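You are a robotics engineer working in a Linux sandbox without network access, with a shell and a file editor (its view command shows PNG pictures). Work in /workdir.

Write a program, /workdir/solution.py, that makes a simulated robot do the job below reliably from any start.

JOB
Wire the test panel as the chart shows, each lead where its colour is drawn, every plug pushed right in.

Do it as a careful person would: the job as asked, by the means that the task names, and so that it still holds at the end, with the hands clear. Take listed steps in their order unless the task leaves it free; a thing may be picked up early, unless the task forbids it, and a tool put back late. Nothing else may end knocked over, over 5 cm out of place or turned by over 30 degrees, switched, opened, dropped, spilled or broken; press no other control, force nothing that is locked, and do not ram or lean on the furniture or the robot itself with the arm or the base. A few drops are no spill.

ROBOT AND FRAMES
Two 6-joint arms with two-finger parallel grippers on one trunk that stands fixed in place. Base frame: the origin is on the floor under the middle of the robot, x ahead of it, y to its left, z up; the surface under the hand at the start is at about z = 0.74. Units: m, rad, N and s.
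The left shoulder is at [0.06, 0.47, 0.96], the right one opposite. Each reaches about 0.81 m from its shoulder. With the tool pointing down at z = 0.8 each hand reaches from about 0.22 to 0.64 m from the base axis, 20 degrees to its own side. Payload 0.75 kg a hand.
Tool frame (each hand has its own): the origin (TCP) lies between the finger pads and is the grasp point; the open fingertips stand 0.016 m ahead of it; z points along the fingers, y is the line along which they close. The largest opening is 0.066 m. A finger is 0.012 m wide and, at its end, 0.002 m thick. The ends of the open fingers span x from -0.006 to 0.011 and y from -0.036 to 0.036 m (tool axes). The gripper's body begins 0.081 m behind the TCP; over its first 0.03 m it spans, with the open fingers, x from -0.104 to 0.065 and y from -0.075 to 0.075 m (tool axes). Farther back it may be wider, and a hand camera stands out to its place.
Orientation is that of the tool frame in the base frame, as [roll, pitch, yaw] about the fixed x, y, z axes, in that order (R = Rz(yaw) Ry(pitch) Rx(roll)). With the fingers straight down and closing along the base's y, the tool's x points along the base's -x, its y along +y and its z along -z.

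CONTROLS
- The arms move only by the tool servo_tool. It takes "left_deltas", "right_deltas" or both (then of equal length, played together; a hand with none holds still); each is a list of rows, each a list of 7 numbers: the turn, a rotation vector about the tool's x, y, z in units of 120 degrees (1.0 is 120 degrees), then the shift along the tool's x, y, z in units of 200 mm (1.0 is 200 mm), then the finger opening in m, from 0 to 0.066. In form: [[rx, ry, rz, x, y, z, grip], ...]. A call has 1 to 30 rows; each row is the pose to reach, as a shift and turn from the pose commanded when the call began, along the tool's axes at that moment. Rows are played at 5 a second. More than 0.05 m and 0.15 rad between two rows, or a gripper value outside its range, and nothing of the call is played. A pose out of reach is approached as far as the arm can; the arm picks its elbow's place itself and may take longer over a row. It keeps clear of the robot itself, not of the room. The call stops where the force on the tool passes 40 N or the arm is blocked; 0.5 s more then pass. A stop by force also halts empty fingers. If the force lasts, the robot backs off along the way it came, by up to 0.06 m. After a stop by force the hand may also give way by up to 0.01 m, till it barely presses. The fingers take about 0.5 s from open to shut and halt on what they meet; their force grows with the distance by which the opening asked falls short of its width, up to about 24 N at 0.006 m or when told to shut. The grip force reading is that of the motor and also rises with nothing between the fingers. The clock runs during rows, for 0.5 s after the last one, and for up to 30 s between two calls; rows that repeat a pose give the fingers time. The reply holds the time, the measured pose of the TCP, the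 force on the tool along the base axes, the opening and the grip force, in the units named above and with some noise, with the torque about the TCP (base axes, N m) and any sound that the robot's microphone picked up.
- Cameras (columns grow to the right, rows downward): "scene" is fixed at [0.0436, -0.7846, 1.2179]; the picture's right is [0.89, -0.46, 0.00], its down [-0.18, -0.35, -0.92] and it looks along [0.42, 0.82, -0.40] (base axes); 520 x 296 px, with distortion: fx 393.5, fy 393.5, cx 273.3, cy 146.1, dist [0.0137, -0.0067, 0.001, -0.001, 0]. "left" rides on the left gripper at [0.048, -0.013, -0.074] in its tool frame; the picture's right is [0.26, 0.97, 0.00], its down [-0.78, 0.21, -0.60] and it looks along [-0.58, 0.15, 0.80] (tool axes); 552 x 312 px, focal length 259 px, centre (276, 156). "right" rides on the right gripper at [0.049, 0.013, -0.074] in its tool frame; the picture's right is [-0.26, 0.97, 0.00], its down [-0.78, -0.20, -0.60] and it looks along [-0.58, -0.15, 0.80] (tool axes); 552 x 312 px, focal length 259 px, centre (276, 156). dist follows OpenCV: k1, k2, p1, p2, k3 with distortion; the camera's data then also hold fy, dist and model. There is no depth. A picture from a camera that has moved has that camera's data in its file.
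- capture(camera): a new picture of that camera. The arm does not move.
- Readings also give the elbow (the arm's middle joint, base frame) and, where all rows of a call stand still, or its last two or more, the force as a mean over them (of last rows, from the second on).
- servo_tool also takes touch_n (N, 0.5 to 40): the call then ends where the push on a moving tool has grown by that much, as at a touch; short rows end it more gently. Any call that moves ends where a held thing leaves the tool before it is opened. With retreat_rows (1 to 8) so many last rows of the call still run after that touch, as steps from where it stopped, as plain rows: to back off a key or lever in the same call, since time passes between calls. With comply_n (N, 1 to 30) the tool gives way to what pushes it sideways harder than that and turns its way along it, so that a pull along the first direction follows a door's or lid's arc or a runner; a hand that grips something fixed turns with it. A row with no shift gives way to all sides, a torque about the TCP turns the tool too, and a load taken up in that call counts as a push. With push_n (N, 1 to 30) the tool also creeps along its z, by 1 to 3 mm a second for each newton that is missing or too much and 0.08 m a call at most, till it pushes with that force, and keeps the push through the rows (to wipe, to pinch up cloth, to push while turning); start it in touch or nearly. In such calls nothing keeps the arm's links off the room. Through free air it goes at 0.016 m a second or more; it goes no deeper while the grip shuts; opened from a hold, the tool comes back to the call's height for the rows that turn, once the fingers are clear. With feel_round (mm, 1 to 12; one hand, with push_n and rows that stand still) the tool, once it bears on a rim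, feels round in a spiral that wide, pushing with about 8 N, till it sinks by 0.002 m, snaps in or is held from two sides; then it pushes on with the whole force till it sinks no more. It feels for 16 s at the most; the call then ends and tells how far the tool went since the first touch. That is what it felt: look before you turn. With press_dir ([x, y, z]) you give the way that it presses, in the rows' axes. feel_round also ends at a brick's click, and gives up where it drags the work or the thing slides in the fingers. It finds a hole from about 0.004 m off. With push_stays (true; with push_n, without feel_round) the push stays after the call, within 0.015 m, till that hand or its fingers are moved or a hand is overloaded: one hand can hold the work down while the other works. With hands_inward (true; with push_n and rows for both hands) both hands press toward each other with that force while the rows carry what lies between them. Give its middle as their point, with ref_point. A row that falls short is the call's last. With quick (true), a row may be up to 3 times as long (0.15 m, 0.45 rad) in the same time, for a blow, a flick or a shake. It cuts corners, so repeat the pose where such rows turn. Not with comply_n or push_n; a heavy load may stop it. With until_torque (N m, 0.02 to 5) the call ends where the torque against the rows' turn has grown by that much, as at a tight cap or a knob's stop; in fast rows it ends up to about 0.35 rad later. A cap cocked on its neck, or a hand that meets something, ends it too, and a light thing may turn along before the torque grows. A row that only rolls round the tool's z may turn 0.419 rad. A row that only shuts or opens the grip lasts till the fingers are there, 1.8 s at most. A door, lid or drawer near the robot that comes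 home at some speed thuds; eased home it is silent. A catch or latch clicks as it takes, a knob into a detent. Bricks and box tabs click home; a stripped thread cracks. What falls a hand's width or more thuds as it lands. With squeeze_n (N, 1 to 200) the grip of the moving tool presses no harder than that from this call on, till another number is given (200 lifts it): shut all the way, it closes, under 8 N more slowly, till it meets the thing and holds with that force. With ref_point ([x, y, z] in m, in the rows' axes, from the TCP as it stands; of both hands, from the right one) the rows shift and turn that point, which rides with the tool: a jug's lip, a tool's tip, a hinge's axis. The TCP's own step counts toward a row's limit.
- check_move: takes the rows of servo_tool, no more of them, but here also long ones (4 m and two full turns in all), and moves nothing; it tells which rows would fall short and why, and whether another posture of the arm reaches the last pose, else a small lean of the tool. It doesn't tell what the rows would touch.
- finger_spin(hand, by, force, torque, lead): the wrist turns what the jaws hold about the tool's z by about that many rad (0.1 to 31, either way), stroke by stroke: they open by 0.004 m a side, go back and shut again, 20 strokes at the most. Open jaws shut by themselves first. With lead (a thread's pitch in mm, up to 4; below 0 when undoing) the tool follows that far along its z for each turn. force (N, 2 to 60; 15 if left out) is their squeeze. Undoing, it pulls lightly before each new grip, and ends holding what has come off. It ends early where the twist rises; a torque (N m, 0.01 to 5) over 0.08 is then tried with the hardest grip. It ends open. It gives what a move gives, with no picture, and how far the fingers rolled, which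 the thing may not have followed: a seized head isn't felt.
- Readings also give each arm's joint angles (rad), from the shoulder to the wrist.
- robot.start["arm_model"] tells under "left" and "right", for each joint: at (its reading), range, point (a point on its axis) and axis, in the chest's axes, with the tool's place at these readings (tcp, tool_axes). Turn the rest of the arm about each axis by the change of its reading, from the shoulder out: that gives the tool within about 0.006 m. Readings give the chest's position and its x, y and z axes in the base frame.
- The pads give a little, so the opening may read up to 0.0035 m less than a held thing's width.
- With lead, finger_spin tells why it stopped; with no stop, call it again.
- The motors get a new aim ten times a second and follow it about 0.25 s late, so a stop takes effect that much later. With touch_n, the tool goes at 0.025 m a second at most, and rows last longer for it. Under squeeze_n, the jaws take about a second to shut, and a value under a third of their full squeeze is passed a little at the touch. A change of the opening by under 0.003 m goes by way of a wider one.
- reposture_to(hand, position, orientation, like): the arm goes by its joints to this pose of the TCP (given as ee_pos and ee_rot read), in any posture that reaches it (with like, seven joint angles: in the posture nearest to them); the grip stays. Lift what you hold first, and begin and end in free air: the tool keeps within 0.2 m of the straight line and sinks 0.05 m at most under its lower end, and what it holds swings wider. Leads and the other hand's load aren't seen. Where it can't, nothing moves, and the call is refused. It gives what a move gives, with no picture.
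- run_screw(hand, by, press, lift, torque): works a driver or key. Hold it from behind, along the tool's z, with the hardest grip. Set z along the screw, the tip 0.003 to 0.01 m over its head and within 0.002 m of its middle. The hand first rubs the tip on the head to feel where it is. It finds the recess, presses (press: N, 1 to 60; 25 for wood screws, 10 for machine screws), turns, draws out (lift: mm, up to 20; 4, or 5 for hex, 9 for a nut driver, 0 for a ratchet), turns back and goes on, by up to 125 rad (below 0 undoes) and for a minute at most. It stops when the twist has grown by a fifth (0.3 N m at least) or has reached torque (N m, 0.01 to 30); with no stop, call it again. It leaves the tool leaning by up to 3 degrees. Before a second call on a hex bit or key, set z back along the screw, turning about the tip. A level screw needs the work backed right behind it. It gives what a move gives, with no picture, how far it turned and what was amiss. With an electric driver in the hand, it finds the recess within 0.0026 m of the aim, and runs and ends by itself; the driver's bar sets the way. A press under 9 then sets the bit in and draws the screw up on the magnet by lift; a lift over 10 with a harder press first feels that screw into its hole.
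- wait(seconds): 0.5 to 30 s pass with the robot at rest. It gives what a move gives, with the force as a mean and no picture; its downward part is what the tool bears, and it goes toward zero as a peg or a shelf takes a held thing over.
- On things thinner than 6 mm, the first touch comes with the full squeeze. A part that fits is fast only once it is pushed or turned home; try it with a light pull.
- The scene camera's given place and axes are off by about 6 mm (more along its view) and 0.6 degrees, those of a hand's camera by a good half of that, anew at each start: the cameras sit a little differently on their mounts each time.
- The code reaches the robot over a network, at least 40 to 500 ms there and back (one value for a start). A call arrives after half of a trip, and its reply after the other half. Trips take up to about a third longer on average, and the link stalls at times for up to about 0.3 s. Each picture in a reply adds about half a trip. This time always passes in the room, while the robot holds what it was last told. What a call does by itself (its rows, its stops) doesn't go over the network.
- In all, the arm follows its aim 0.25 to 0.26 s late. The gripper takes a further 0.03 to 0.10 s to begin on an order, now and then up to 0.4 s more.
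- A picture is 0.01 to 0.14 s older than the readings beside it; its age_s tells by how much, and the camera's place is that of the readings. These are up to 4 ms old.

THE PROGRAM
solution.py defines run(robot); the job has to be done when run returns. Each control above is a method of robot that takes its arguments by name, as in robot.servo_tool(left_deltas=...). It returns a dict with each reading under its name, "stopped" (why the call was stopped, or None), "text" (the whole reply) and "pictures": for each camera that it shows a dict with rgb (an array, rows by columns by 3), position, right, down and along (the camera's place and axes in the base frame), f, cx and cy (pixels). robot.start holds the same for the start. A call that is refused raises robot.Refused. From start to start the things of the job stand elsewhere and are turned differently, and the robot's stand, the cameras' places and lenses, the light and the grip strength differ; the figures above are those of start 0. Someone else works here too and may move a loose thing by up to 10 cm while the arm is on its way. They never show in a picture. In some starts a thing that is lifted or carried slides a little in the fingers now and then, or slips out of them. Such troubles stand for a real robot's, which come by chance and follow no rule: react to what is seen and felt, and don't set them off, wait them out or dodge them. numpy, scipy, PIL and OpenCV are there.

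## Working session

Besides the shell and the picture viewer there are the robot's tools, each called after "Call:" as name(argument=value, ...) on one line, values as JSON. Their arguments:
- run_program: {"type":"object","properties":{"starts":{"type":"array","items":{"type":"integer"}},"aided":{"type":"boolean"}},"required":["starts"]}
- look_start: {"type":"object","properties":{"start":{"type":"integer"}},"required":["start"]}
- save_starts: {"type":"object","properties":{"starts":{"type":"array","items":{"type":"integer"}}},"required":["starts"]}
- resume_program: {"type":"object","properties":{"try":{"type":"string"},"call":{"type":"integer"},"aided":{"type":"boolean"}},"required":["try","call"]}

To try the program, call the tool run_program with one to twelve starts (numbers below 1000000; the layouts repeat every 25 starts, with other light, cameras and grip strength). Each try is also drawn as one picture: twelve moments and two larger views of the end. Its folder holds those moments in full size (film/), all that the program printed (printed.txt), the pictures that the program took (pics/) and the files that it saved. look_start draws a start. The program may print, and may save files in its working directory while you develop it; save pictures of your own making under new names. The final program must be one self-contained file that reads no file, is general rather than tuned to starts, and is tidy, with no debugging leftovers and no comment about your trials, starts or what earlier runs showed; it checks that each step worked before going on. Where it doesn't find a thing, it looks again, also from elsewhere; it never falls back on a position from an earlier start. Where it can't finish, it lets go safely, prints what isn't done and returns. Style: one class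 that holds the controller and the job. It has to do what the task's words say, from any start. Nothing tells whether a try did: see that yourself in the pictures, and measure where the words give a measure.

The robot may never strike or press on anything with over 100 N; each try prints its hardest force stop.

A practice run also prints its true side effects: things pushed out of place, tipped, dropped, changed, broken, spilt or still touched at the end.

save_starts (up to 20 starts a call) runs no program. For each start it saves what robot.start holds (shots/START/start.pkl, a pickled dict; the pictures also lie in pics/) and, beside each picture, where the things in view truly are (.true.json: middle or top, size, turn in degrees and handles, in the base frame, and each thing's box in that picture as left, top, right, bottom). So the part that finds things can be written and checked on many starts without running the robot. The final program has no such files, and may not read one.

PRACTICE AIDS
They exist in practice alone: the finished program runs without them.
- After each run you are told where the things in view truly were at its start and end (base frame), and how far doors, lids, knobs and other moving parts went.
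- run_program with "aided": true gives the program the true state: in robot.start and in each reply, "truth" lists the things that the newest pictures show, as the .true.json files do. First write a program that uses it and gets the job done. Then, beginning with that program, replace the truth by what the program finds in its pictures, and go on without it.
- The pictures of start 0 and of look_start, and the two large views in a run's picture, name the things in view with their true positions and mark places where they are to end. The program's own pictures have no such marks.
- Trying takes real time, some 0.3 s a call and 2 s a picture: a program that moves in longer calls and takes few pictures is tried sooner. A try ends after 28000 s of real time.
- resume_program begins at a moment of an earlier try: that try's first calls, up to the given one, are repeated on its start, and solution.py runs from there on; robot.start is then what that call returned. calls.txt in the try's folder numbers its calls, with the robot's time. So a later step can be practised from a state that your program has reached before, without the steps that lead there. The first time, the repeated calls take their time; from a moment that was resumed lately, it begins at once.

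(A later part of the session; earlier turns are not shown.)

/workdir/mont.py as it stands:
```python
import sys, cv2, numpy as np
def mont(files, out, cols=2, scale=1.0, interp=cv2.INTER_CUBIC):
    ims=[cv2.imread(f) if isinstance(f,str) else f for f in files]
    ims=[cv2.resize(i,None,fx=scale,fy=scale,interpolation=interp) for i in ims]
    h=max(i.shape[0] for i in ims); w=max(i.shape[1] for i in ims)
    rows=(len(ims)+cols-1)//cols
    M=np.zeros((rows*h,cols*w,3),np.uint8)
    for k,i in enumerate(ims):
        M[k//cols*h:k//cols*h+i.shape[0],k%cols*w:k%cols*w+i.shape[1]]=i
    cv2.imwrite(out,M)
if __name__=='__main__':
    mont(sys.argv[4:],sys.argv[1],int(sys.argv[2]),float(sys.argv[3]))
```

```bash
cd /workdir; python3 - <<'E'
import json,pickle,numpy as np,os
for s in sorted(int(x) for x in os.listdir('shots')):
    T={}
    for c in ['scene','left','right']:
        for t in json.load(open(f'shots/{s}/pics/000_{c}.true.json'))['things']:
            T[(t['name'],tuple(t['centre']))]=t
    d=pickle.load(open(f'shots/{s}/start.pkl','rb'))
    print(s,d['left_ee_pos'],d['right_ee_pos'],d['pictures']['left']['f'],d['pictures']['right']['f'],d['pictures']['left']['rgb'].shape,d['pictures']['scene']['position'],d['chest position'])
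    print('   ',' | '.join(f"{k[0].replace(' test','')} {k[1]}" for k in T if 'plug' not in k[0]))
E
```

```text
0 [0.3417, 0.0854, 1.0155] [0.2597, -0.126, 1.0767] 258.6 258.6 (312, 552, 3) [ 0.0436 -0.7846  1.2179] [-0.0001, -0.0001, 0.9601]
    red lead (0.37, -0.336, 0.754) | orange lead (0.45, 0.276, 0.754) | yellow lead (0.292, -0.066, 0.754) | black lead (0.53, -0.336, 0.754) | pink lead (0.29, 0.276, 0.754) | blue lead (0.53, 0.276, 0.754)
1 [0.268, 0.1082, 1.0703] [0.3251, -0.1366, 1.0315] 258.6 258.6 (312, 552, 3) [-0.2124 -0.5563  1.3536] [0.0001, 0.0002, 0.9597]
    red lead (0.37, -0.336, 0.754) | orange lead (0.45, 0.276, 0.754) | yellow lead (0.292, -0.066, 0.754) | black lead (0.53, -0.336, 0.754) | pink lead (0.29, 0.276, 0.754) | blue lead (0.53, 0.276, 0.754)
2 [0.3555, 0.2199, 1.0638] [0.2854, -0.0413, 1.0401] 258.6 258.6 (312, 552, 3) [0.1468 0.8296 1.282 ] [-0.0001, 0.0001, 0.9601]
    red lead (0.37, -0.236, 0.754) | orange lead (0.45, 0.376, 0.754) | yellow lead (0.292, 0.034, 0.754) | black lead (0.53, -0.236, 0.754) | pink lead (0.29, 0.376, 0.754) | blue lead (0.53, 0.376, 0.754)
3 [0.2655, 0.115, 1.0712] [0.3008, -0.1855, 1.0882] 258.6 258.6 (312, 552, 3) [ 0.1737 -0.7518  1.3611] [-0.0, 0.0, 0.9601]
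    red lead (0.42, -0.336, 0.754) | orange lead (0.5, 0.276, 0.754) | yellow lead (0.342, -0.066, 0.754) | black lead (0.58, -0.336, 0.754) | pink lead (0.34, 0.276, 0.754) | blue lead (0.58, 0.276, 0.754)
4 [0.3577, 0.2162, 1.0523] [0.2795, -0.0711, 1.0594] 258.6 258.6 (312, 552, 3) [0.3584 0.7828 1.4363] [-0.0001, 0.0002, 0.9603]
    red lead (0.42, -0.236, 0.754) | orange lead (0.5, 0.376, 0.754) | yellow lead (0.342, 0.034, 0.754) | black lead (0.58, -0.236, 0.754) | pink lead (0.34, 0.376, 0.754) | blue lead (0.58, 0.376, 0.754)
5 [0.2791, 0.0726, 1.0473] [0.2628, -0.118, 1.0661] 258.6 258.6 (312, 552, 3) [ 0.2948 -0.828   1.2839] [-0.0, 0.0001, 0.9601]
    red lead (0.37, -0.336, 0.754) | orange lead (0.45, 0.276, 0.754) | yellow lead (0.292, -0.066, 0.754) | black lead (0.53, -0.336, 0.754) | pink lead (0.29, 0.276, 0.754) | blue lead (0.53, 0.276, 0.754)
6 [0.259, 0.1288, 1.0986] [0.3859, -0.1563, 0.9761] 258.6 258.6 (312, 552, 3) [0.184  0.6709 1.4665] [-0.0001, 0.0, 0.9601]
    red lead (0.37, -0.285, 0.754) | orange lead (0.45, 0.326, 0.754) | yellow lead (0.292, -0.016, 0.754) | black lead (0.53, -0.286, 0.754) | pink lead (0.29, 0.326, 0.754) | blue lead (0.53, 0.326, 0.754)
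7 [0.3397, 0.0931, 0.9756] [0.3234, -0.141, 1.0185] 258.6 258.6 (312, 552, 3) [ 0.189  -0.7675  1.3479] [-0.0, 0.0001, 0.9601]
    red lead (0.37, -0.336, 0.754) | orange lead (0.45, 0.276, 0.754) | yellow lead (0.292, -0.066, 0.754) | black lead (0.53, -0.336, 0.754) | pink lead (0.29, 0.276, 0.754) | blue lead (0.53, 0.276, 0.754)
8 [0.2732, 0.0937, 1.0732] [0.356, -0.27, 1.0943] 258.6 258.6 (312, 552, 3) [ 0.1404 -0.7224  1.4329] [0.0002, -0.0, 0.96]
    red lead (0.42, -0.386, 0.754) | orange lead (0.5, 0.226, 0.754) | yellow lead (0.342, -0.116, 0.754) | black lead (0.58, -0.386, 0.754) | pink lead (0.34, 0.226, 0.754) | blue lead (0.58, 0.226, 0.754)
9 [0.3701, 0.1925, 1.0179] [0.3433, -0.079, 1.0228] 258.6 258.6 (312, 552, 3) [0.1367 0.7389 1.4413] [-0.0002, -0.0, 0.9599]
    red lead (0.37, -0.236, 0.754) | orange lead (0.45, 0.376, 0.754) | yellow lead (0.292, 0.034, 0.754) | black lead (0.53, -0.236, 0.754) | pink lead (0.29, 0.376, 0.754) | blue lead (0.53, 0.376, 0.754)
10 [0.3417, 0.0834, 0.9757] [0.3256, -0.1358, 1.0568] 258.6 258.6 (312, 552, 3) [-0.2715  0.4994  1.1888] [0.0001, 0.0001, 0.96]
    red lead (0.37, -0.336, 0.754) | orange lead (0.45, 0.276, 0.754) | yellow lead (0.292, -0.066, 0.754) | black lead (0.53, -0.336, 0.754) | pink lead (0.29, 0.276, 0.754) | blue lead (0.53, 0.276, 0.754)
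11 [0.3397, 0.0949, 1.0383] [0.3244, -0.1375, 1.0453] 258.6 258.6 (312, 552, 3) [-0.2703  0.4926  1.2136] [-0.0, 0.0, 0.96]
    red lead (0.37, -0.336, 0.754) | orange lead (0.45, 0.276, 0.754) | yellow lead (0.292, -0.066, 0.754) | black lead (0.53, -0.336, 0.754) | pink lead (0.29, 0.276, 0.754) | blue lead (0.53, 0.276, 0.754)
12 [0.3416, 0.0869, 1.0427] [0.3682, -0.196, 1.0117] 258.6 258.6 (312, 552, 3) [ 0.1803 -0.0206  1.7813] [0.0001, -0.0, 0.9598]
    red lead (0.37, -0.336, 0.754) | orange lead (0.45, 0.276, 0.754) | yellow lead (0.292, -0.066, 0.754) | black lead (0.53, -0.336, 0.754) | pink lead (0.29, 0.276, 0.754) | blue lead (0.53, 0.276, 0.754)
13 [0.3901, 0.1452, 0.9763] [0.3208, -0.1474, 1.0585] 258.6 258.6 (312, 552, 3) [ 0.2876 -0.7485  1.4144] [0.0001, 0.0, 0.96]
    red lead (0.37, -0.336, 0.754) | orange lead (0.45, 0.276, 0.754) | yellow lead (0.292, -0.066, 0.754) | black lead (0.53, -0.336, 0.754) | pink lead (0.29, 0.276, 0.754) | blue lead (0.53, 0.276, 0.754)
14 [0.3654, 0.2007, 1.0148] [0.3466, -0.0626, 1.0337] 258.6 258.6 (312, 552, 3) [0.2374 0.8022 1.35  ] [0.0001, -0.0, 0.9599]
    red lead (0.42, -0.235, 0.754) | orange lead (0.499, 0.376, 0.754) | yellow lead (0.342, 0.034, 0.754) | black lead (0.58, -0.236, 0.754) | pink lead (0.34, 0.376, 0.754) | blue lead (0.58, 0.376, 0.754)
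15 [0.3406, 0.0897, 0.976] [0.3167, -0.1561, 1.075] 258.6 258.6 (312, 552, 3) [ 0.1356 -0.8052  1.2596] [0.0, -0.0001, 0.9599]
    red lead (0.37, -0.335, 0.754) | orange lead (0.45, 0.276, 0.754) | yellow lead (0.292, -0.066, 0.754) | black lead (0.53, -0.336, 0.754) | pink lead (0.29, 0.276, 0.754) | blue lead (0.53, 0.276, 0.754)
16 [0.2634, 0.1206, 1.0801] [0.3183, -0.1532, 1.059] 258.6 258.6 (312, 552, 3) [0.1997 0.7133 1.3954] [0.0, -0.0001, 0.96]
    red lead (0.42, -0.286, 0.754) | orange lead (0.5, 0.326, 0.754) | yellow lead (0.342, -0.016, 0.754) | black lead (0.58, -0.286, 0.754) | pink lead (0.34, 0.326, 0.754) | blue lead (0.58, 0.326, 0.754)
17 [0.3181, 0.1532, 1.0183] [0.2663, -0.112, 1.0652] 258.6 258.6 (312, 552, 3) [ 0.2394 -0.7049  1.3853] [0.0002, -0.0, 0.96]
    red lead (0.42, -0.286, 0.754) | orange lead (0.5, 0.326, 0.754) | yellow lead (0.342, -0.016, 0.754) | black lead (0.58, -0.286, 0.754) | pink lead (0.34, 0.326, 0.754) | blue lead (0.58, 0.326, 0.754)
18 [0.2662, 0.1133, 1.0833] [0.3743, -0.1822, 0.9764] 258.6 258.6 (312, 552, 3) [0.2412 0.7718 1.3415] [0.0002, 0.0001, 0.96]
    red lead (0.42, -0.286, 0.754) | orange lead (0.5, 0.326, 0.754) | yellow lead (0.342, -0.016, 0.754) | black lead (0.58, -0.286, 0.754) | pink lead (0.34, 0.326, 0.754) | blue lead (0.58, 0.326, 0.754)
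19 [0.3403, 0.0933, 1.0435] [0.4419, -0.3063, 1.0357] 258.6 258.6 (312, 552, 3) [0.1986 0.6399 1.3869] [0.0001, -0.0, 0.9601]
    red lead (0.42, -0.386, 0.754) | orange lead (0.5, 0.226, 0.754) | yellow lead (0.342, -0.116, 0.754) | black lead (0.58, -0.386, 0.754) | pink lead (0.34, 0.226, 0.754) | blue lead (0.58, 0.226, 0.754)
20 [0.3354, 0.1095, 1.0493] [0.353, -0.2232, 1.0372] 258.6 258.6 (312, 552, 3) [-0.2926  0.481   1.1919] [-0.0, 0.0003, 0.9601]
    red lead (0.37, -0.335, 0.754) | orange lead (0.45, 0.276, 0.754) | yellow lead (0.292, -0.066, 0.754) | black lead (0.53, -0.336, 0.754) | pink lead (0.29, 0.276, 0.754) | blue lead (0.53, 0.276, 0.754)
21 [0.3126, 0.166, 1.0389] [0.3341, -0.1124, 1.009] 258.6 258.6 (312, 552, 3) [-0.1156 -0.3299  1.4854] [0.0, 0.0, 0.9599]
    red lead (0.42, -0.236, 0.754) | orange lead (0.5, 0.376, 0.754) | yellow lead (0.342, 0.034, 0.754) | black lead (0.58, -0.236, 0.754) | pink lead (0.34, 0.376, 0.754) | blue lead (0.58, 0.376, 0.754)
22 [0.3195, 0.1514, 1.0256] [0.3651, -0.2018, 1.0053] 258.6 258.6 (312, 552, 3) [0.2264 0.1924 1.7425] [-0.0001, 0.0001, 0.96]
    red lead (0.42, -0.336, 0.754) | orange lead (0.5, 0.276, 0.754) | yellow lead (0.342, -0.066, 0.754) | black lead (0.58, -0.336, 0.754) | pink lead (0.34, 0.276, 0.754) | blue lead (0.58, 0.276, 0.754)
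23 [0.3188, 0.1523, 1.068] [0.2748, -0.0884, 1.0639] 258.6 258.6 (312, 552, 3) [0.0328 0.7785 1.2122] [0.0, -0.0, 0.96]
    red lead (0.37, -0.285, 0.754) | orange lead (0.45, 0.326, 0.754) | yellow lead (0.292, -0.016, 0.754) | black lead (0.53, -0.286, 0.754) | pink lead (0.29, 0.326, 0.754) | blue lead (0.53, 0.326, 0.754)
24 [0.3266, 0.1344, 1.0235] [0.3631, -0.2052, 1.05] 258.6 258.6 (312, 552, 3) [ 0.0785 -0.8194  1.1136] [-0.0001, -0.0002, 0.9599]
    red lead (0.37, -0.336, 0.754) | orange lead (0.45, 0.276, 0.754) | yellow lead (0.292, -0.066, 0.754) | black lead (0.53, -0.336, 0.754) | pink lead (0.29, 0.276, 0.754) | blue lead (0.53, 0.276, 0.754)
25 [0.33, 0.1263, 1.0549] [0.3258, -0.1354, 1.0512] 258.6 258.6 (312, 552, 3) [0.2231 0.6913 1.3854] [0.0, 0.0001, 0.9601]
    red lead (0.37, -0.336, 0.754) | orange lead (0.45, 0.276, 0.754) | yellow lead (0.292, -0.066, 0.754) | black lead (0.53, -0.336, 0.754) | pink lead (0.29, 0.276, 0.754) | blue lead (0.53, 0.276, 0.754)
26 [0.3376, 0.1011, 1.0271] [0.3005, -0.1862, 1.089] 258.6 258.6 (312, 552, 3) [ 0.0138 -0.7517  1.2867] [0.0, -0.0001, 0.9601]
    red lead (0.37, -0.336, 0.754) | orange lead (0.45, 0.276, 0.754) | yellow lead (0.292, -0.066, 0.754) | black lead (0.53, -0.336, 0.754) | pink lead (0.29, 0.276, 0.754) | blue lead (0.53, 0.276, 0.754)
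27 [0.373, 0.2932, 1.03] [0.2816, -0.0592, 1.0614] 258.6 258.6 (312, 552, 3) [0.0302 0.1215 1.7294] [0.0001, 0.0001, 0.9601]
    red lead (0.37, -0.235, 0.754) | orange lead (0.449, 0.376, 0.754) | yellow lead (0.292, 0.034, 0.754) | black lead (0.53, -0.236, 0.754) | pink lead (0.29, 0.376, 0.754) | blue lead (0.53, 0.376, 0.754)
50 [0.3269, 0.1329, 1.059] [0.3531, -0.2222, 1.0151] 258.6 258.6 (312, 552, 3) [ 0.071  -0.8125  1.1626] [-0.0, -0.0001, 0.96]
    red lead (0.37, -0.336, 0.754) | orange lead (0.45, 0.276, 0.754) | yellow lead (0.292, -0.066, 0.754) | black lead (0.53, -0.336, 0.754) | pink lead (0.29, 0.276, 0.754) | blue lead (0.53, 0.276, 0.754)
51 [0.3913, 0.1425, 0.9761] [0.3778, -0.1758, 0.9765] 258.6 258.6 (312, 552, 3) [-0.2081  0.4885  1.3651] [0.0, 0.0001, 0.9601]
    red lead (0.37, -0.336, 0.754) | orange lead (0.45, 0.276, 0.754) | yellow lead (0.292, -0.066, 0.754) | black lead (0.53, -0.336, 0.754) | pink lead (0.29, 0.276, 0.754) | blue lead (0.53, 0.276, 0.754)
```

Call:
look_start(start=12)

```text
t: 0.0
left_ee_pos: [0.3416, 0.0869, 1.0427]
left_ee_rot: [3.128, -0.009, 3.138]
left_ft_force: [0.9, 0.3, 0.2]
left_torque: [0.02, 0.02, 0.01]
left_width: 0.066
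left_gripper_force: 0.0
left_joint angles: [0.937, 0.436, 0.0, 1.014, 0.0, 1.707, 0.932]
left_elbow: [0.1651, 0.325, 1.2077]
right_ee_pos: [0.3682, -0.196, 1.0117]
right_ee_rot: [-3.131, -0.011, -3.138]
right_ft_force: [0.5, -0.7, 0.1]
right_torque: [-0.04, 0.0, 0.03]
right_width: 0.066
right_gripper_force: 0.0
right_joint angles: [0.728, 0.197, 0.0, 1.478, 0.0, 1.482, 0.723]
right_elbow: [0.1488, -0.391, 1.2437]
chest position: [0.0001, -0.0, 0.9598]
chest axes: [[1.0, 0.0, 0.0], [0.0, 1.0, 0.0], [0.0, 0.0, 1.0]]
pictures: runs/003_start12/pics/000_scene.png, runs/003_start12/pics/000_right.png, runs/003_start12/pics/000_left.png
```

```bash
cd /workdir; python3 mont.py v/a.png 1 3 shots/12/pics/000_scene.png shots/22/pics/000_scene.png; python3 mont.py v/c.png 3 1 shots/{13,14,15,16,17,18,19,20,21,23,24,27}/pics/000_scene.png
```

```text
(no output)
```

View /workdir/v/a.png

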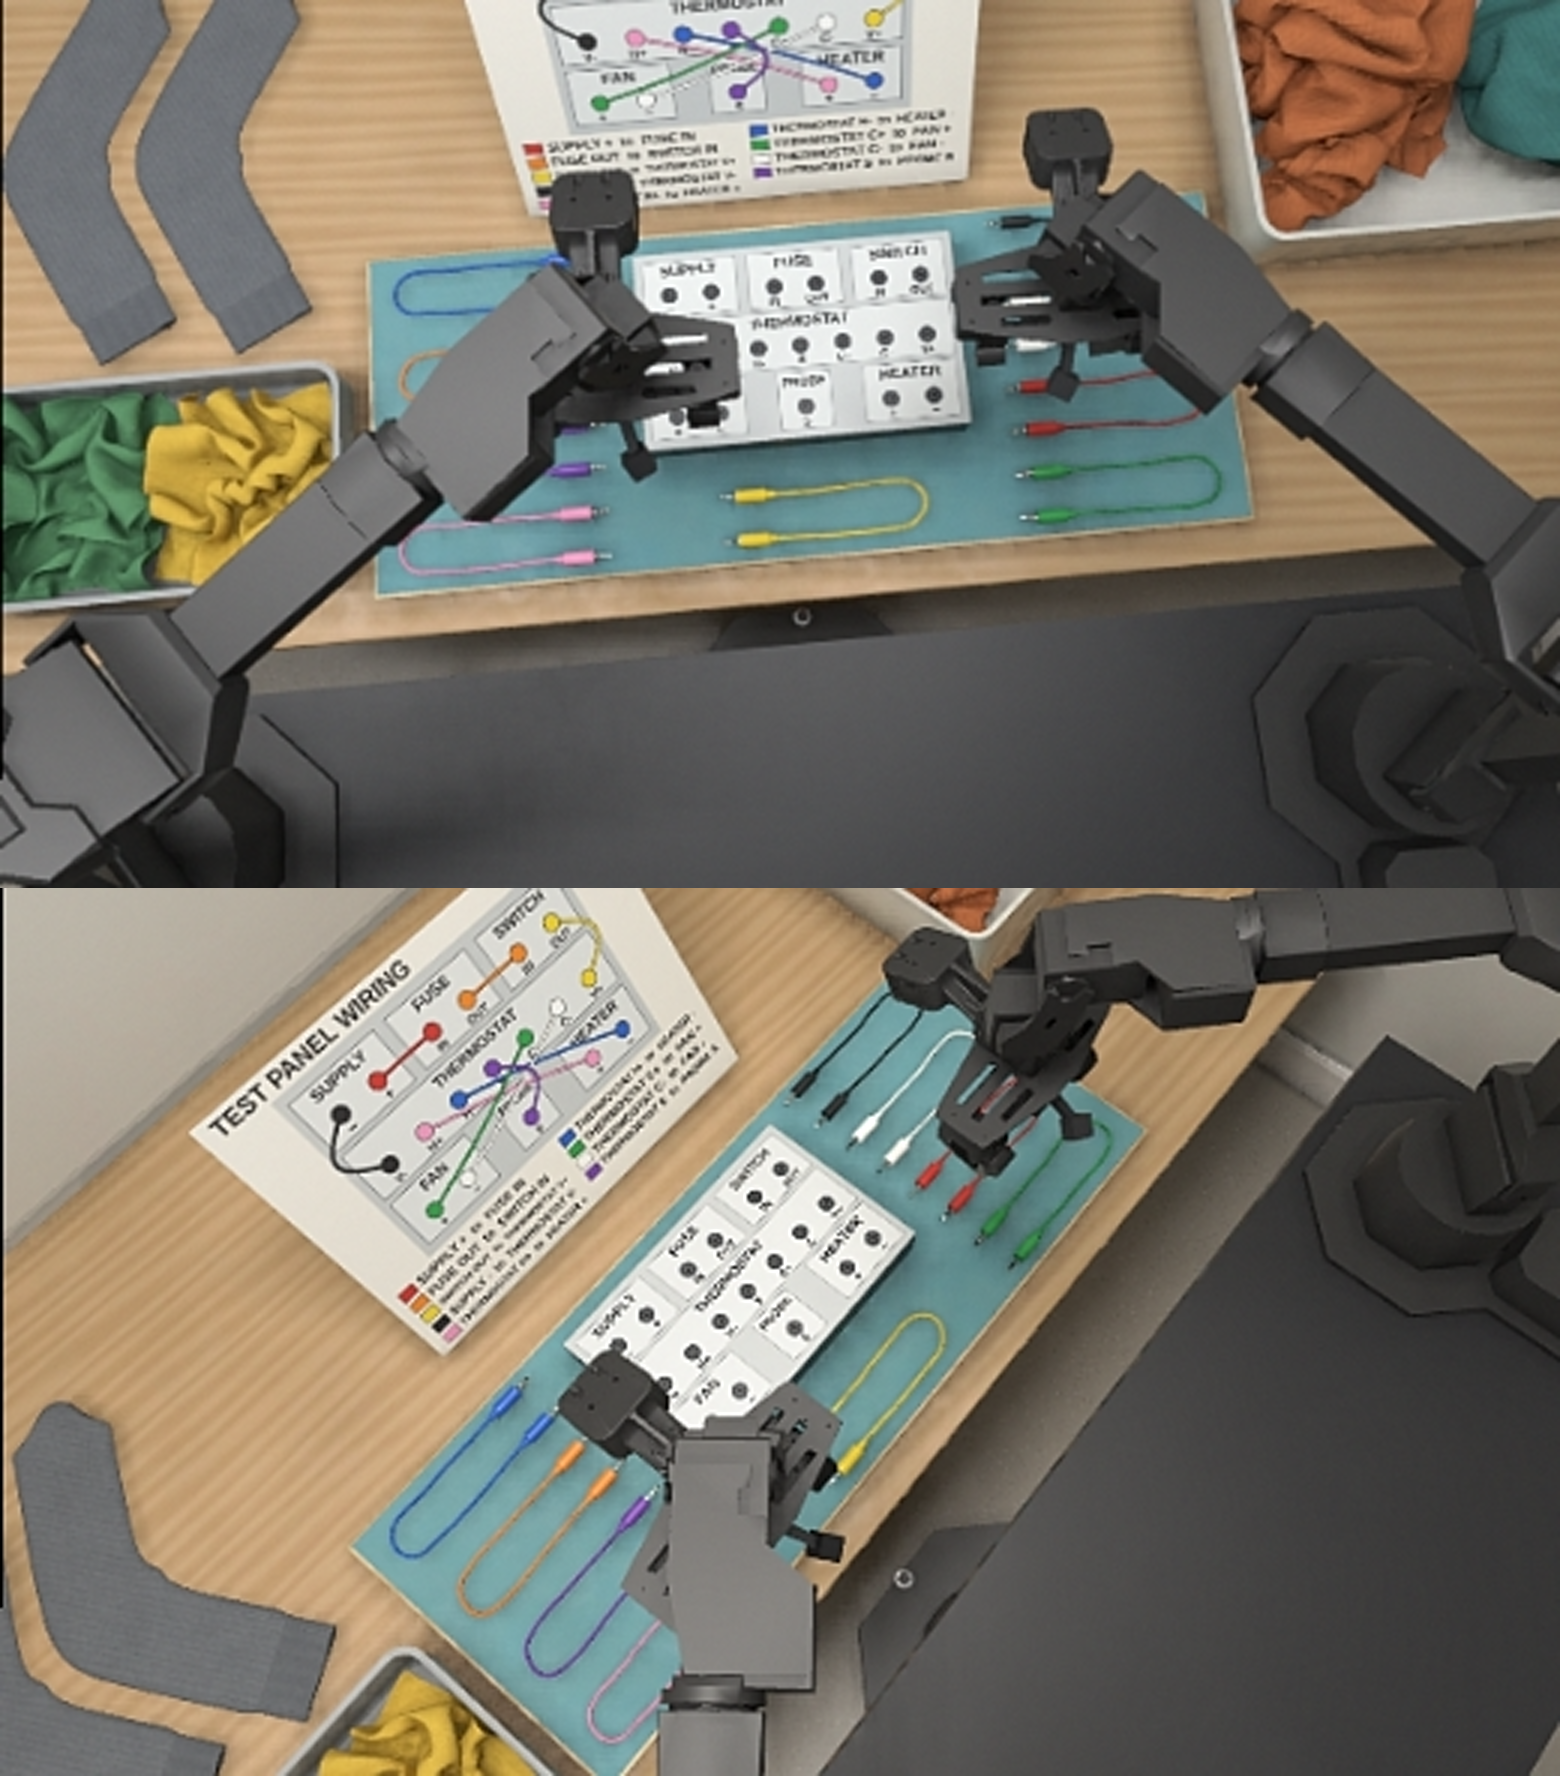

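```bash
cd /workdir; ls -R runs | head; python3 mont.py v/a.png 1 2.5 runs/003_start12/pics/000_scene.png
```

```text
runs:
003_start12

runs/003_start12:
pics

runs/003_start12/pics:
000_left.json
000_left.png
000_right.json
```

View /workdir/v/a.png

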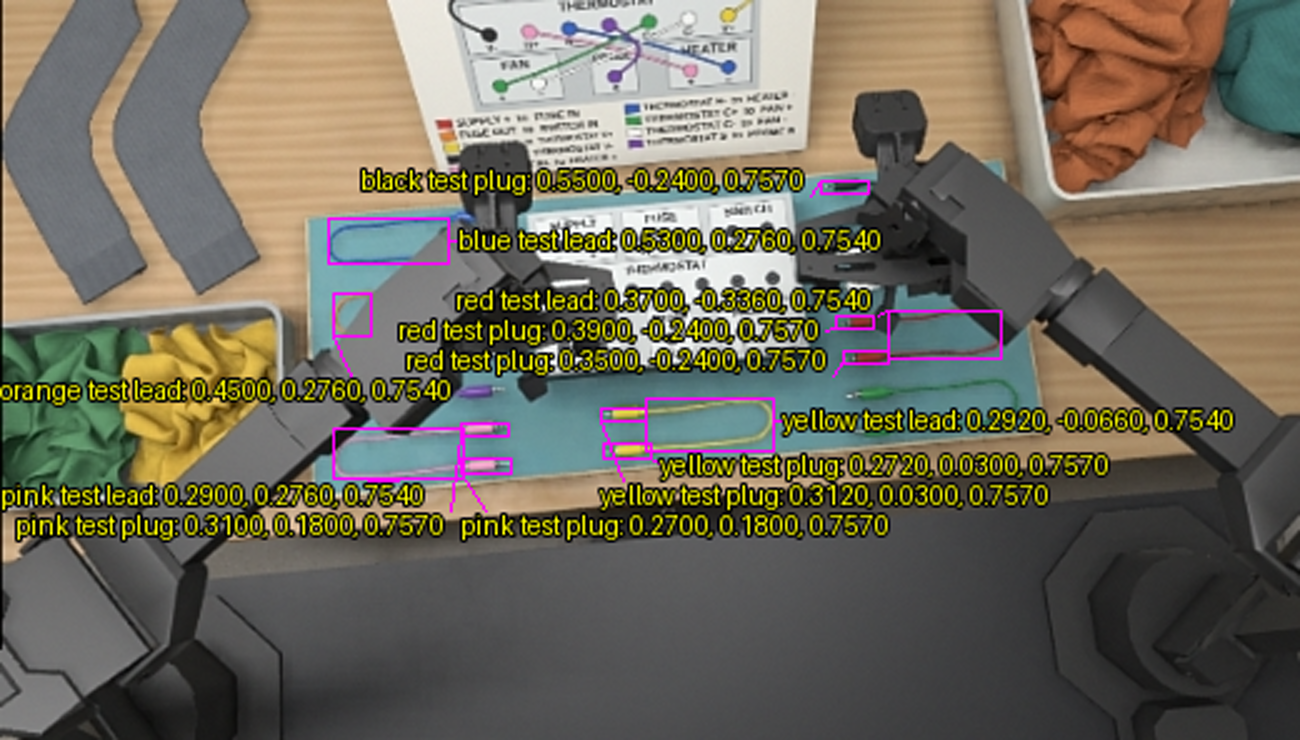

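```bash
cd /workdir; mkdir -p dev; cat > dev/base.py <<'E'
import time, pickle
import numpy as np, cv2
from scipy.spatial.transform import Rotation as Rot
np.set_printoptions(precision=4, suppress=True, linewidth=200)

def unit(v):
    v = np.asarray(v, float)
    return v / np.linalg.norm(v)

def frame(az, tilt, cam_up):
    """z points down, tilted by tilt toward azimuth az; camera side up or down."""
    az, tilt = np.radians(az), np.radians(tilt)
    h = np.array([np.cos(az), np.sin(az), 0]); d = np.array([0, 0, -1.])
    z = d*np.cos(tilt) + h*np.sin(tilt)
    x = h*np.cos(tilt) - d*np.sin(tilt)
    if not cam_up: x = -x
    return np.column_stack([x, np.cross(z, x), z])

class B:
    def __init__(s, robot):
        s.r = robot; s.last = robot.start
        s.cmd = {h: s.pose(h) for h in ('left', 'right')}
        s.grip = {h: s.last[h+'_width'] if s.last[h+'_width'] > 0.06 else 0.0 for h in ('left', 'right')}
        s.grip = {h: min(g, 0.066) for h, g in s.grip.items()}
        s.log = []; s.n = 0; s.t0 = time.time()
    def pose(s, h):
        return np.array(s.last[h+'_ee_pos']), Rot.from_euler('xyz', s.last[h+'_ee_rot']).as_matrix()
    def call(s, name, **k):
        t = time.time()
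        r = getattr(s.r, name)(**k); s.n += 1
        if 'left_ee_pos' in r: s.last = r
        s.log.append((name, k, r, time.time()-t, {h: s.cmd[h] for h in s.cmd}))
        return r
    def save(s):
        pickle.dump((s.r.start, s.log), open('log.pkl', 'wb'))
    def row(s, h, p, R, g):
        p0, R0 = s.cmd[h]
        return list(Rot.from_matrix(R0.T@R).as_rotvec()/np.radians(120)) + list(R0.T@(p-p0)/0.2) + [g]
    def move(s, h, p=None, R=None, g=None, step=0.04, rstep=0.13, hold=0, **k):
        p0, R0 = s.cmd[h]
        p = p0 if p is None else np.array(p, float); R = R0 if R is None else R
        g = s.grip[h] if g is None else g
        rv = Rot.from_matrix(R0.T@R).as_rotvec()
        n = max(1, int(np.ceil(max(np.linalg.norm(p-p0)/step, np.linalg.norm(rv)/rstep))))
        P = [(p0+(p-p0)*i/n, R0@Rot.from_rotvec(rv*i/n).as_matrix()) for i in range(1, n+1)] + [(p, R)]*hold
        s.grip[h] = g
        for i in range(0, len(P), 30):
            c = P[i:i+30]
            rows = [[float(v) for v in s.row(h, a, b, g)] for a, b in c]
            s.cmd[h] = c[-1]
            r = s.call('servo_tool', **{h+'_deltas': rows}, **k)
            if r['stopped']:
                print('STOP', r['stopped']); break
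        return r
    def show(s, h, tag=''):
        p, R = s.pose(h); pc, Rc = s.cmd[h]
        print(f"[{s.n}] t={s.last['t']:.1f} rt={time.time()-s.t0:.0f} {tag} {h} p={p} dp={1000*(p-pc)} dr={np.degrees(Rot.from_matrix(R@Rc.T).as_rotvec()).round(1)} F={s.last[h+'_ft_force']} w={s.last[h+'_width']} gf={s.last[h+'_gripper_force']} q={s.last[h+'_joint angles']}")
    def cap(s, c):
        return s.call('capture', camera=c)['pictures'][c]
E
cat > dev/e1.py <<'E'
def run(robot):
    b = B(robot)
    try:
        r = b.move('right', [0.30, -0.33, 1.02]); print(r['text']); print(list(r['pictures'])); b.show('right')
        r = b.cap('right'); print(b.log[-1][2]['text'])
        b.move('left', [0.33, 0.0, 0.95], frame(0, 0, False), g=0.0); b.show('left'); b.cap('left')
        b.move('left', [0.33, 0.0, 0.95], frame(0, 0, False), g=0.066); b.show('left'); b.cap('left')
        b.move('left', [0.40, 0.05, 0.97], frame(-45, 36, True)); b.show('left'); b.cap('left'); b.cap('scene')
        b.move('left', [0.44, 0.0, 0.90], frame(-60, 40, True)); b.show('left'); b.cap('left'); b.cap('scene')
        b.move('left', [0.44, 0.05, 0.85], frame(-60, 40, True)); b.show('left'); b.cap('left')
        b.move('left', [0.35, 0.1, 1.0], frame(-45, 20, True)); b.show('left')
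        b.move('left', [0.35, 0.1, 1.0], frame(0, 0, False)); b.show('left')
        b.move('left', [0.42, 0.05, 0.97], frame(0, 20, False)); b.show('left'); b.cap('left')
        b.move('left', [0.35, 0.28, 0.92], frame(0, 0, False)); b.show('left'); b.cap('left')
        r = b.call('wait', seconds=5); b.show('left'); print(r['text'])
        r = b.call('check_move', left_deltas=[[0,0,0,-2,0,0,0.06]]); print(r)
        print([(l[0], round(l[3], 1)) for l in b.log])
    finally:
        b.save()
E
cat dev/base.py dev/e1.py > solution.py
```

```text
(no output)
```

Call:
run_program(starts=[0], aided=true)

```text
start 0: the program ran to its end; ended at 32 s after 22 calls; force stops 0; side effects: none; picture: runs/004_start0/film.png
truly, at the start (base frame, m): red test lead middle [0.37, -0.336, 0.754]; red test plug middle [0.35, -0.24, 0.757], turned -97.0 degrees; red test plug middle [0.39, -0.24, 0.757], turned -86.0 degrees; orange test lead middle [0.45, 0.276, 0.754]; orange test plug middle [0.43, 0.18, 0.757], turned -96.0 degrees; orange test plug middle [0.47, 0.18, 0.757], turned -84.0 degrees; yellow test lead middle [0.292, -0.066, 0.754]; yellow test plug middle [0.272, 0.03, 0.757], turned -72.0 degrees; yellow test plug middle [0.312, 0.03, 0.757], turned -106.0 degrees; black test lead middle [0.53, -0.336, 0.754]; black test plug middle [0.51, -0.24, 0.757], turned -106.0 degrees; black test plug middle [0.55, -0.24, 0.757], turned -57.0 degrees; pink test lead middle [0.29, 0.276, 0.754]; pink test plug middle [0.27, 0.18, 0.757], turned -116.0 degrees; pink test plug middle [0.31, 0.18, 0.757], turned -57.0 degrees; blue test lead middle [0.53, 0.276, 0.754]
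truly, at the end (base frame, m): red test lead middle [0.37, -0.336, 0.754]; red test plug middle [0.35, -0.24, 0.757], turned -97.0 degrees; red test plug middle [0.39, -0.24, 0.757], turned -86.0 degrees; orange test lead middle [0.45, 0.276, 0.754]; orange test plug middle [0.43, 0.18, 0.757], turned -96.0 degrees; yellow test lead middle [0.292, -0.066, 0.754]; yellow test plug middle [0.272, 0.03, 0.757], turned -72.0 degrees; yellow test plug middle [0.312, 0.03, 0.757], turned -106.0 degrees; black test lead middle [0.53, -0.336, 0.754]; black test plug middle [0.51, -0.24, 0.757], turned -106.0 degrees; black test plug middle [0.55, -0.24, 0.757], turned -57.0 degrees; pink test lead middle [0.29, 0.276, 0.754]; pink test plug middle [0.27, 0.18, 0.757], turned -116.0 degrees; pink test plug middle [0.31, 0.18, 0.757], turned -57.0 degrees; blue test lead middle [0.53, 0.276, 0.754]; blue test plug middle [0.51, 0.18, 0.757], turned -116.0 degrees
 [0.45, 0.276, 0.754], 'corners': [[0.434, 0.334, 0.753], [0.43, 0.204, 0.757], [0.47, 0.204, 0.757], [0.464, 0.331, 0.753]], 'top_z': 0.757}, {'name': 'orange test plug', 'centre': [0.43, 0.18, 0.757], 'size': [0.012, 0.012, 0.052], 'yaw': -96.0, 'tilt': 90, 'foot_top_z': [0.751, 0.763]}, {'name': 'yellow test lead', 'centre': [0.292, -0.066, 0.754], 'corners': [[0.272, 0.006, 0.757], [0.28, -0.125, 0.753], [0.309, -0.124, 0.753], [0.312, 0.006, 0.757]], 'top_z': 0.757}, {'name': 'yellow test plug', 'centre': [0.272, 0.03, 0.757], 'size': [0.012, 0.012, 0.052], 'yaw': -72.0, 'tilt': 90, 'foot_top_z': [0.751, 0.763]}, {'name': 'yellow test plug', 'centre': [0.312, 0.03, 0.757], 'size': [0.012, 0.012, 0.052], 'yaw': -106.0, 'tilt': 90, 'foot_top_z': [0.751, 0.763]}, {'name': 'black test lead', 'centre': [0.53, -0.336,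 0.754], 'corners': [[0.51, -0.264, 0.757], [0.517, -0.396, 0.753], [0.547, -0.394, 0.753], [0.55, -0.264, 0.757]], 'top_z': 0.757}, {'name': 'black test plug', 'centre': [0.51, -0.24, 0.757], 'size': [0.012, 0.012, 0.052], 'yaw': -106.0, 'tilt': 90, 'foot_top_z': [0.751, 0.763]}, {'name': 'black test plug', 'centre': [0.55, -0.24, 0.757], 'size': [0.012, 0.012, 0.052], 'yaw': -57.0, 'tilt': 90, 'foot_top_z': [0.751, 0.763]}, {'name': 'pink test lead', 'centre': [0.29, 0.276, 0.754], 'corners': [[0.276, 0.337, 0.753], [0.27, 0.204, 0.757], [0.31, 0.204, 0.757], [0.303, 0.337, 0.753]], 'top_z': 0.757}, {'name': 'pink test plug', 'centre': [0.27, 0.18, 0.757], 'size': [0.012, 0.012, 0.052], 'yaw': -116.0, 'tilt': 90, 'foot_top_z': [0.751, 0.763]}, {'name': 'pink test plug', 'centre': [0.31, 0.18, 0.757], 'size': [0.012, 0.012, 0.052], 'yaw': -57.0, 'tilt': 90, 'foot_top_z': [0.751, 0.763]}, {'name': 'blue test lead', 'centre': [0.53, 0.276, 0.754], 'corners': [[0.516, 0.337, 0.753], [0.51, 0.204, 0.757], [0.55, 0.204, 0.757], [0.543, 0.337, 0.753]], 'top_z': 0.757}, {'name': 'blue test plug', 'centre': [0.51, 0.18, 0.757], 'size': [0.012, 0.012, 0.052], 'yaw': -116.0, 'tilt': 90, 'foot_top_z': [0.751, 0.763]}], 'pictures': {}}
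[('servo_tool', 0.8), ('capture', 0.6), ('servo_tool', 0.6), ('capture', 0.5), ('servo_tool', 0.6), ('capture', 0.7), ('servo_tool', 1.8), ('capture', 0.6), ('capture', 0.6), ('servo_tool', 0.7), ('capture', 0.4), ('capture', 0.6), ('servo_tool', 0.6), ('capture', 0.5), ('servo_tool', 0.9), ('servo_tool', 1.8), ('servo_tool', 0.8), ('capture', 0.5), ('servo_tool', 1.1), ('capture', 0.6), ('wait', 1.8), ('check_move', 0.5)]
```

```bash
cd /workdir; ls runs/004_start0 runs/004_start0/pics; cut -c1-330 runs/004_start0/printed.txt; cat runs/004_start0/calls.txt | cut -c1-200 | head -8
```

```text
runs/004_start0:
calls.txt
film
film.png
log.pkl
pics
printed.txt
solution.py

runs/004_start0/pics:
000_left.json
000_left.png
000_right.json
000_right.png
000_scene.json
000_scene.png
002_right.json
002_right.png
004_left.json
004_left.png
007_left.json
007_left.png
009_left.json
009_left.png
010_scene.json
010_scene.png
012_left.json
012_left.png
013_scene.json
013_scene.png
015_left.json
015_left.png
020_left.json
020_left.png
022_left.json
022_left.png
t: 1.9
left_ee_pos: [0.3418, 0.0854, 1.0156]
left_ee_rot: [3.13, -0.009, 3.136]
left_ft_force: [-2.6, 2.8, -2.1]
left_torque: [-0.17, -0.04, 0.03]
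left_width: 0.0659
left_gripper_force: 0.1
left_joint angles: [0.937, 0.433, 0.0, 1.112, 0.0, 1.613, 0.932]
left_elbow: [0.166, 0.324, 1.2094]
right_ee_pos: [0.301, -0.329, 1.0184]
right_ee_rot: [-3.133, -0.016, -3.14]
right_ft_force: [6.3, 3.5, 3.0]
right_torque: [-0.13, 0.14, 0.0]
right_width: 0.066
right_gripper_force: 0.0
right_joint angles: [0.529, -0.239, 0.0, 1.969, 0.0, 1.431, 0.527]
right_elbow: [0.0488, -0.4757, 1.2664]
right joints allow a turn about the tool's z of: [2.443, -3.491]
chest position: [-0.0001, -0.0001, 0.9601]
chest axes: [[1.0, 0.0, 0.0], [0.0, 1.0, 0.0], [0.0, 0.0, 1.0]]
[]
[1] t=1.9 rt=1  right p=[ 0.301  -0.329   1.0184] dp=[ 1.   1.  -1.6] dr=[ 0.2  0.5 -0. ] F=[6.3, 3.5, 3.0] w=0.066 gf=0.0 q=[0.529, -0.239, 0.0, 1.969, 0.0, 1.431, 0.527]
taken
[3] t=3.7 rt=2  left p=[0.3292 0.0016 0.9535] dp=[-0.8  1.6  3.5] dr=[ 0.1 -0.  -0.2] F=[-6.3, 10.5, -2.6] w=0.0001 gf=19.1 q=[1.049, 0.709, 0.0, 0.846, 0.0, 1.587, 1.045]
[5] t=5.5 rt=3  left p=[0.3297 0.0011 0.9537] dp=[-0.3  1.1  3.7] dr=[ 0.  -0.1 -0.2] F=[-2.7, 4.9, 0.4] w=0.0657 gf=0.0 q=[1.049, 0.71, 0.0, 0.843, -0.002, 1.588, 1.045]
[7] t=10.3 rt=6  left p=[0.3946 0.0468 0.9607] dp=[-5.4 -3.2 -9.3] dr=[  3.8  -0.6 -11. ] F=[6.7, -7.5, -0.7] w=0.0657 gf=0.0 q=[0.902, 0.304, 0.0, 1.611, 0.002, 0.639, 3.047]
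[10] t=12.5 rt=8  left p=[ 0.4235 -0.003   0.8985] dp=[-16.5  -3.   -1.5] dr=[  3.5  -1.  -10.5] F=[-5.0, 6.3, -0.2] w=0.0657 gf=0.1 q=[0.85, 0.553, 0.0, 1.452, 0.387, 0.543, 2.471]
[13] t=14.5 rt=9  left p=[0.4362 0.0458 0.8519] dp=[-3.8 -4.2  1.9] dr=[  3.3  -1.3 -10.7] F=[3.3, -2.6, -0.5] w=0.0657 gf=0.1 q=[0.757, 0.555, 0.0, 1.632, 0.66, 0.421, 2.112]
[15] t=16.7 rt=10  left p=[0.3556 0.1044 0.9914] dp=[ 5.6  4.4 -8.6] dr=[  3.8  -0.5 -12.1] F=[1.9, -0.8, -3.9] w=0.0657 gf=0.1 q=[0.897, 0.194, 0.0, 1.581, -0.017, 1.059, 3.042]
[16] t=21.3 rt=12  left p=[0.3536 0.1051 1.0031] dp=[3.6 5.1 3.1] dr=[  2.8  -1.1 -10. ] F=[-5.8, 6.8, -2.4] w=0.0657 gf=0.1 q=[0.913, 0.407, 0.0, 1.194, -0.045, 1.564, 0.74]
[17] t=22.7 rt=13  left p=[0.4117 0.0444 0.9701] dp=[-8.3 -5.6  0.1] dr=[  3.3  -0.7 -10.5] F=[-5.7, 8.9, -0.1] w=0.0657 gf=0.1 q=[0.984, 0.559, 0.0, 1.098, -0.305, 1.285, 0.846]
[19] t=25.3 rt=15  left p=[0.3884 0.284  0.9251] dp=[38.4  4.   5.1] dr=[  3.1  -0.9 -10.7] F=[7.1, -4.5, 0.5] w=0.0657 gf=0.0 q=[0.545, 0.157, 0.0, 1.834, -0.059, 1.161, 0.38]
[21] t=31.5 rt=17  left p=[0.3875 0.2842 0.9252] dp=[37.5  4.2  5.2] dr=[  3.   -0.8 -10.8] F=[5.1, -3.6, -1.3] w=0.0657 gf=0.1 q=[0.543, 0.154, 0.0, 1.838, -0.058, 1.161, 0.379]
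t: 31.5
left_ee_pos: [0.3875, 0.2842, 0.9252]
left_ee_rot: [3.089, 0.009, 2.953]
left_ft_force: [5.1, -3.6, -1.3]
left_mean force: [5.94, -3.78, -1.44]
left_torque: [0.03, -0.03, 0.02]
left_width: 0.0657
left_gripper_force: 0.1
left_joint angles: [0.543, 0.154, 0.0, 1.838, -0.058, 1.161, 0.379]
left_elbow: [0.1489, 0.4145, 1.2449]
right_ee_pos: [0.2999, -0.3303, 1.0177]
right_ee_rot: [-3.135, -0.014, -3.14]
right_ft_force: [1.2, 1.4, -0.3]
right_mean force: [1.69, 1.05, -0.07]
right_torque: [-0.04, -0.01, -0.01]
right_width: 0.066
right_gripper_force: 0.1
right_joint angles: [0.527, -0.246, 0.0, 1.977, 0.002, 1.428, 0.524]
right_elbow: [0.0455, -0.4773, 1.2655]
chest position: [-0.0001, -0.0001, 0.9601]
chest axes: [[1.0, 0.0, 0.0], [0.0, 1.0, 0.0], [0.0, 0.0, 1.0]]
{'stopped': None, 'text': 'left hand would fall short: row 1 (row 1: the arm is stretched; short by 0.191 m and 0.0 rad; no clear posture reaches the last pose from here)', 'left hand would fall short': 'row 1 (row 1: the arm is stretched; short by 0.191 m and 0.0 rad; no clear posture reaches the last pose from here)', 'truth':
[('servo_tool', 0.8), ('capture', 0.6), ('servo_tool', 0.6), ('capture', 0.5), ('servo_tool', 0.6), ('capture', 0.7), ('servo_tool', 1.8), ('capture', 0.6), ('capture', 0.6), ('servo_tool', 0.7), ('capture', 0.4), ('capture', 0.6), ('servo_tool', 0.6), ('capture', 0.5), ('servo_tool', 0.9), ('servo_tool', 1.8), ('servo_tool', 0.
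1 1.9 s servo_tool
2 2.2 s capture
3 3.7 s servo_tool
4 4.0 s capture
5 5.5 s servo_tool
6 5.8 s capture
7 10.3 s servo_tool
8 10.6 s capture
```

View /workdir/runs/004_start0/film.png

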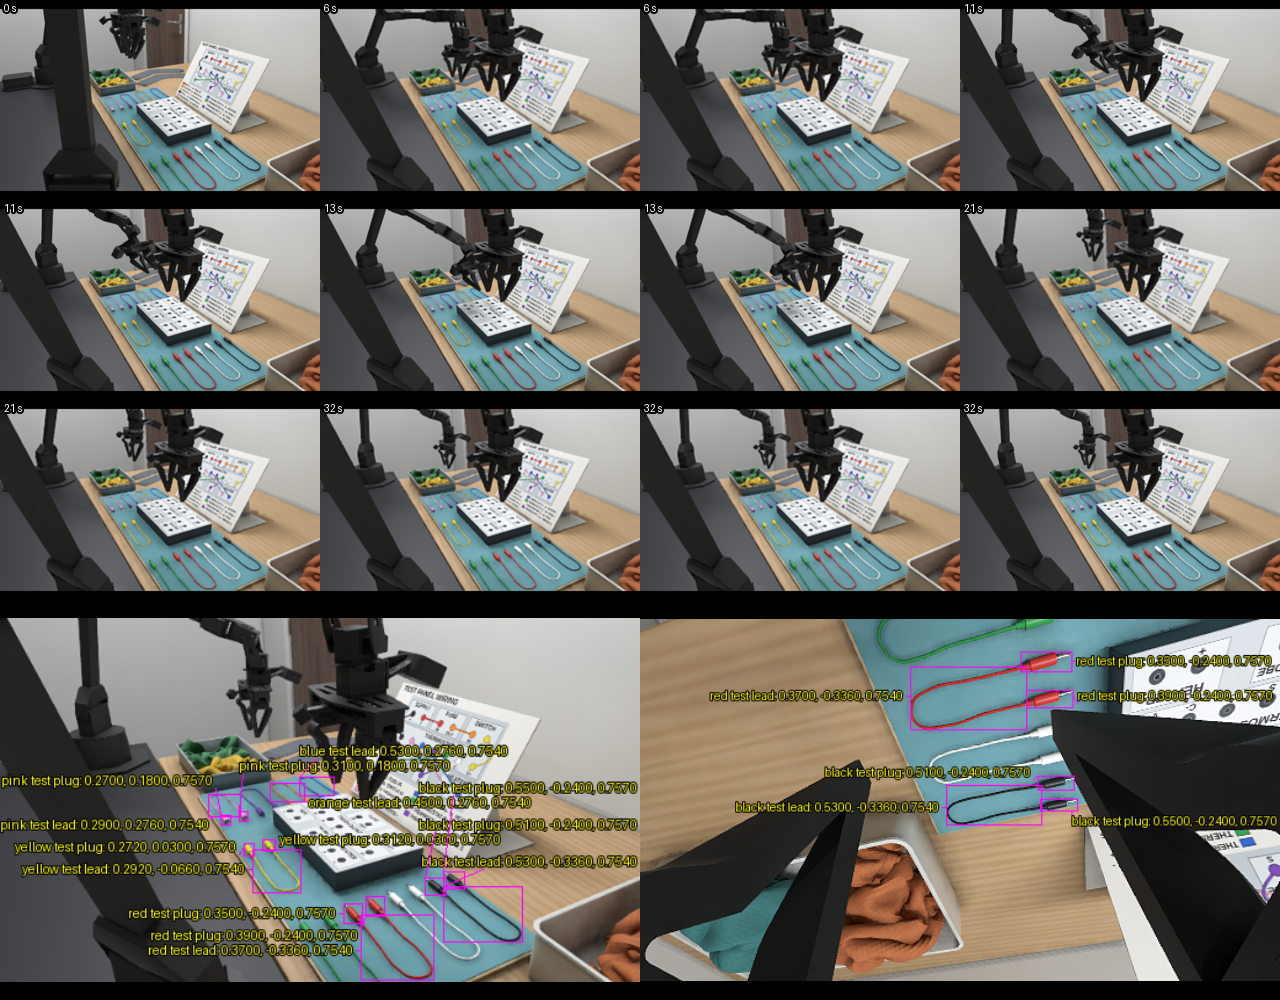

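```bash
cd /workdir; P=runs/004_start0/pics; python3 mont.py v/a.png 2 1.5 $P/002_right.png $P/004_left.png $P/007_left.png $P/009_left.png $P/012_left.png $P/015_left.png $P/020_left.png $P/022_left.png; grep -n "short" runs/004_start0/printed.txt | cut -c1-200; python3 - <<'E'
import pickle
st,log=pickle.load(open('/workdir/runs/004_start0/log.pkl','rb'))
print(log[6][2]['text']); print([k for k in log[6][2]])
print(log[18][2]['text'])
E
```

```text
55:{'stopped': None, 'text': 'left hand would fall short: row 1 (row 1: the arm is stretched; short by 0.191 m and 0.0 rad; no clear posture reaches the last pose from here)', 'left hand would fall sh
t: 10.3
left_ee_pos: [0.3946, 0.0468, 0.9607]
left_ee_rot: [-3.082, -0.583, -1.012]
left_ft_force: [6.7, -7.5, -0.7]
left_torque: [0.13, 0.19, 0.04]
left_width: 0.0657
left_gripper_force: 0.0
left_joint angles: [0.902, 0.304, 0.0, 1.611, 0.002, 0.639, 3.047]
left_elbow: [0.1514, 0.3574, 1.2291]
left hand out of reach, approached as far as the arm can: row 18 (row 18: joint 6 at its end (1 is at the shoulder); short by 0.002 m and 0.07 rad)
right_ee_pos: [0.3005, -0.3299, 1.0179]
right_ee_rot: [-3.133, -0.016, -3.14]
right_ft_force: [3.6, 2.1, 0.8]
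right_torque: [-0.09, 0.08, -0.01]
right_width: 0.066
right_gripper_force: 0.0
right_joint angles: [0.527, -0.243, 0.0, 1.974, 0.0, 1.429, 0.524]
right_elbow: [0.0474, -0.4771, 1.2641]
left joints allow a turn about the tool's z of: [6.109, 0.0]
chest position: [-0.0001, -0.0001, 0.9601]
chest axes: [[1.0, 0.0, 0.0], [0.0, 1.0, 0.0], [0.0, 0.0, 1.0]]
['stopped', 'text', 't', 'left_ee_pos', 'left_ee_rot', 'left_ft_force', 'left_torque', 'left_width', 'left_gripper_force', 'left_joint angles', 'left_elbow', 'left hand out of reach, approached as far as the arm can', 'right_ee_pos', 'right_ee_rot', 'right_ft_force', 'right_torque', 'right_width', 'right_gripper_force', 'right_joint angles', 'right_elbow', "left joints allow a turn about the tool's z of", 'chest position', 'chest axes', 'truth', 'pictures']
t: 25.3
left_ee_pos: [0.3884, 0.284, 0.9251]
left_ee_rot: [3.087, 0.011, 2.955]
left_ft_force: [7.1, -4.5, 0.5]
left_torque: [0.04, -0.05, -0.02]
left_width: 0.0657
left_gripper_force: 0.0
left_joint angles: [0.545, 0.157, 0.0, 1.834, -0.059, 1.161, 0.38]
left_elbow: [0.151, 0.4144, 1.2486]
right_ee_pos: [0.2999, -0.3303, 1.0176]
right_ee_rot: [-3.135, -0.014, -3.14]
right_ft_force: [2.6, 1.7, 0.4]
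right_torque: [-0.04, 0.06, -0.03]
right_width: 0.066
right_gripper_force: 0.0
right_joint angles: [0.527, -0.246, 0.0, 1.977, 0.002, 1.428, 0.524]
right_elbow: [0.0455, -0.4773, 1.2655]
left joints allow a turn about the tool's z of: [3.316, -2.618]
chest position: [-0.0001, -0.0001, 0.9601]
chest axes: [[1.0, 0.0, 0.0], [0.0, 1.0, 0.0], [0.0, 0.0, 1.0]]
```

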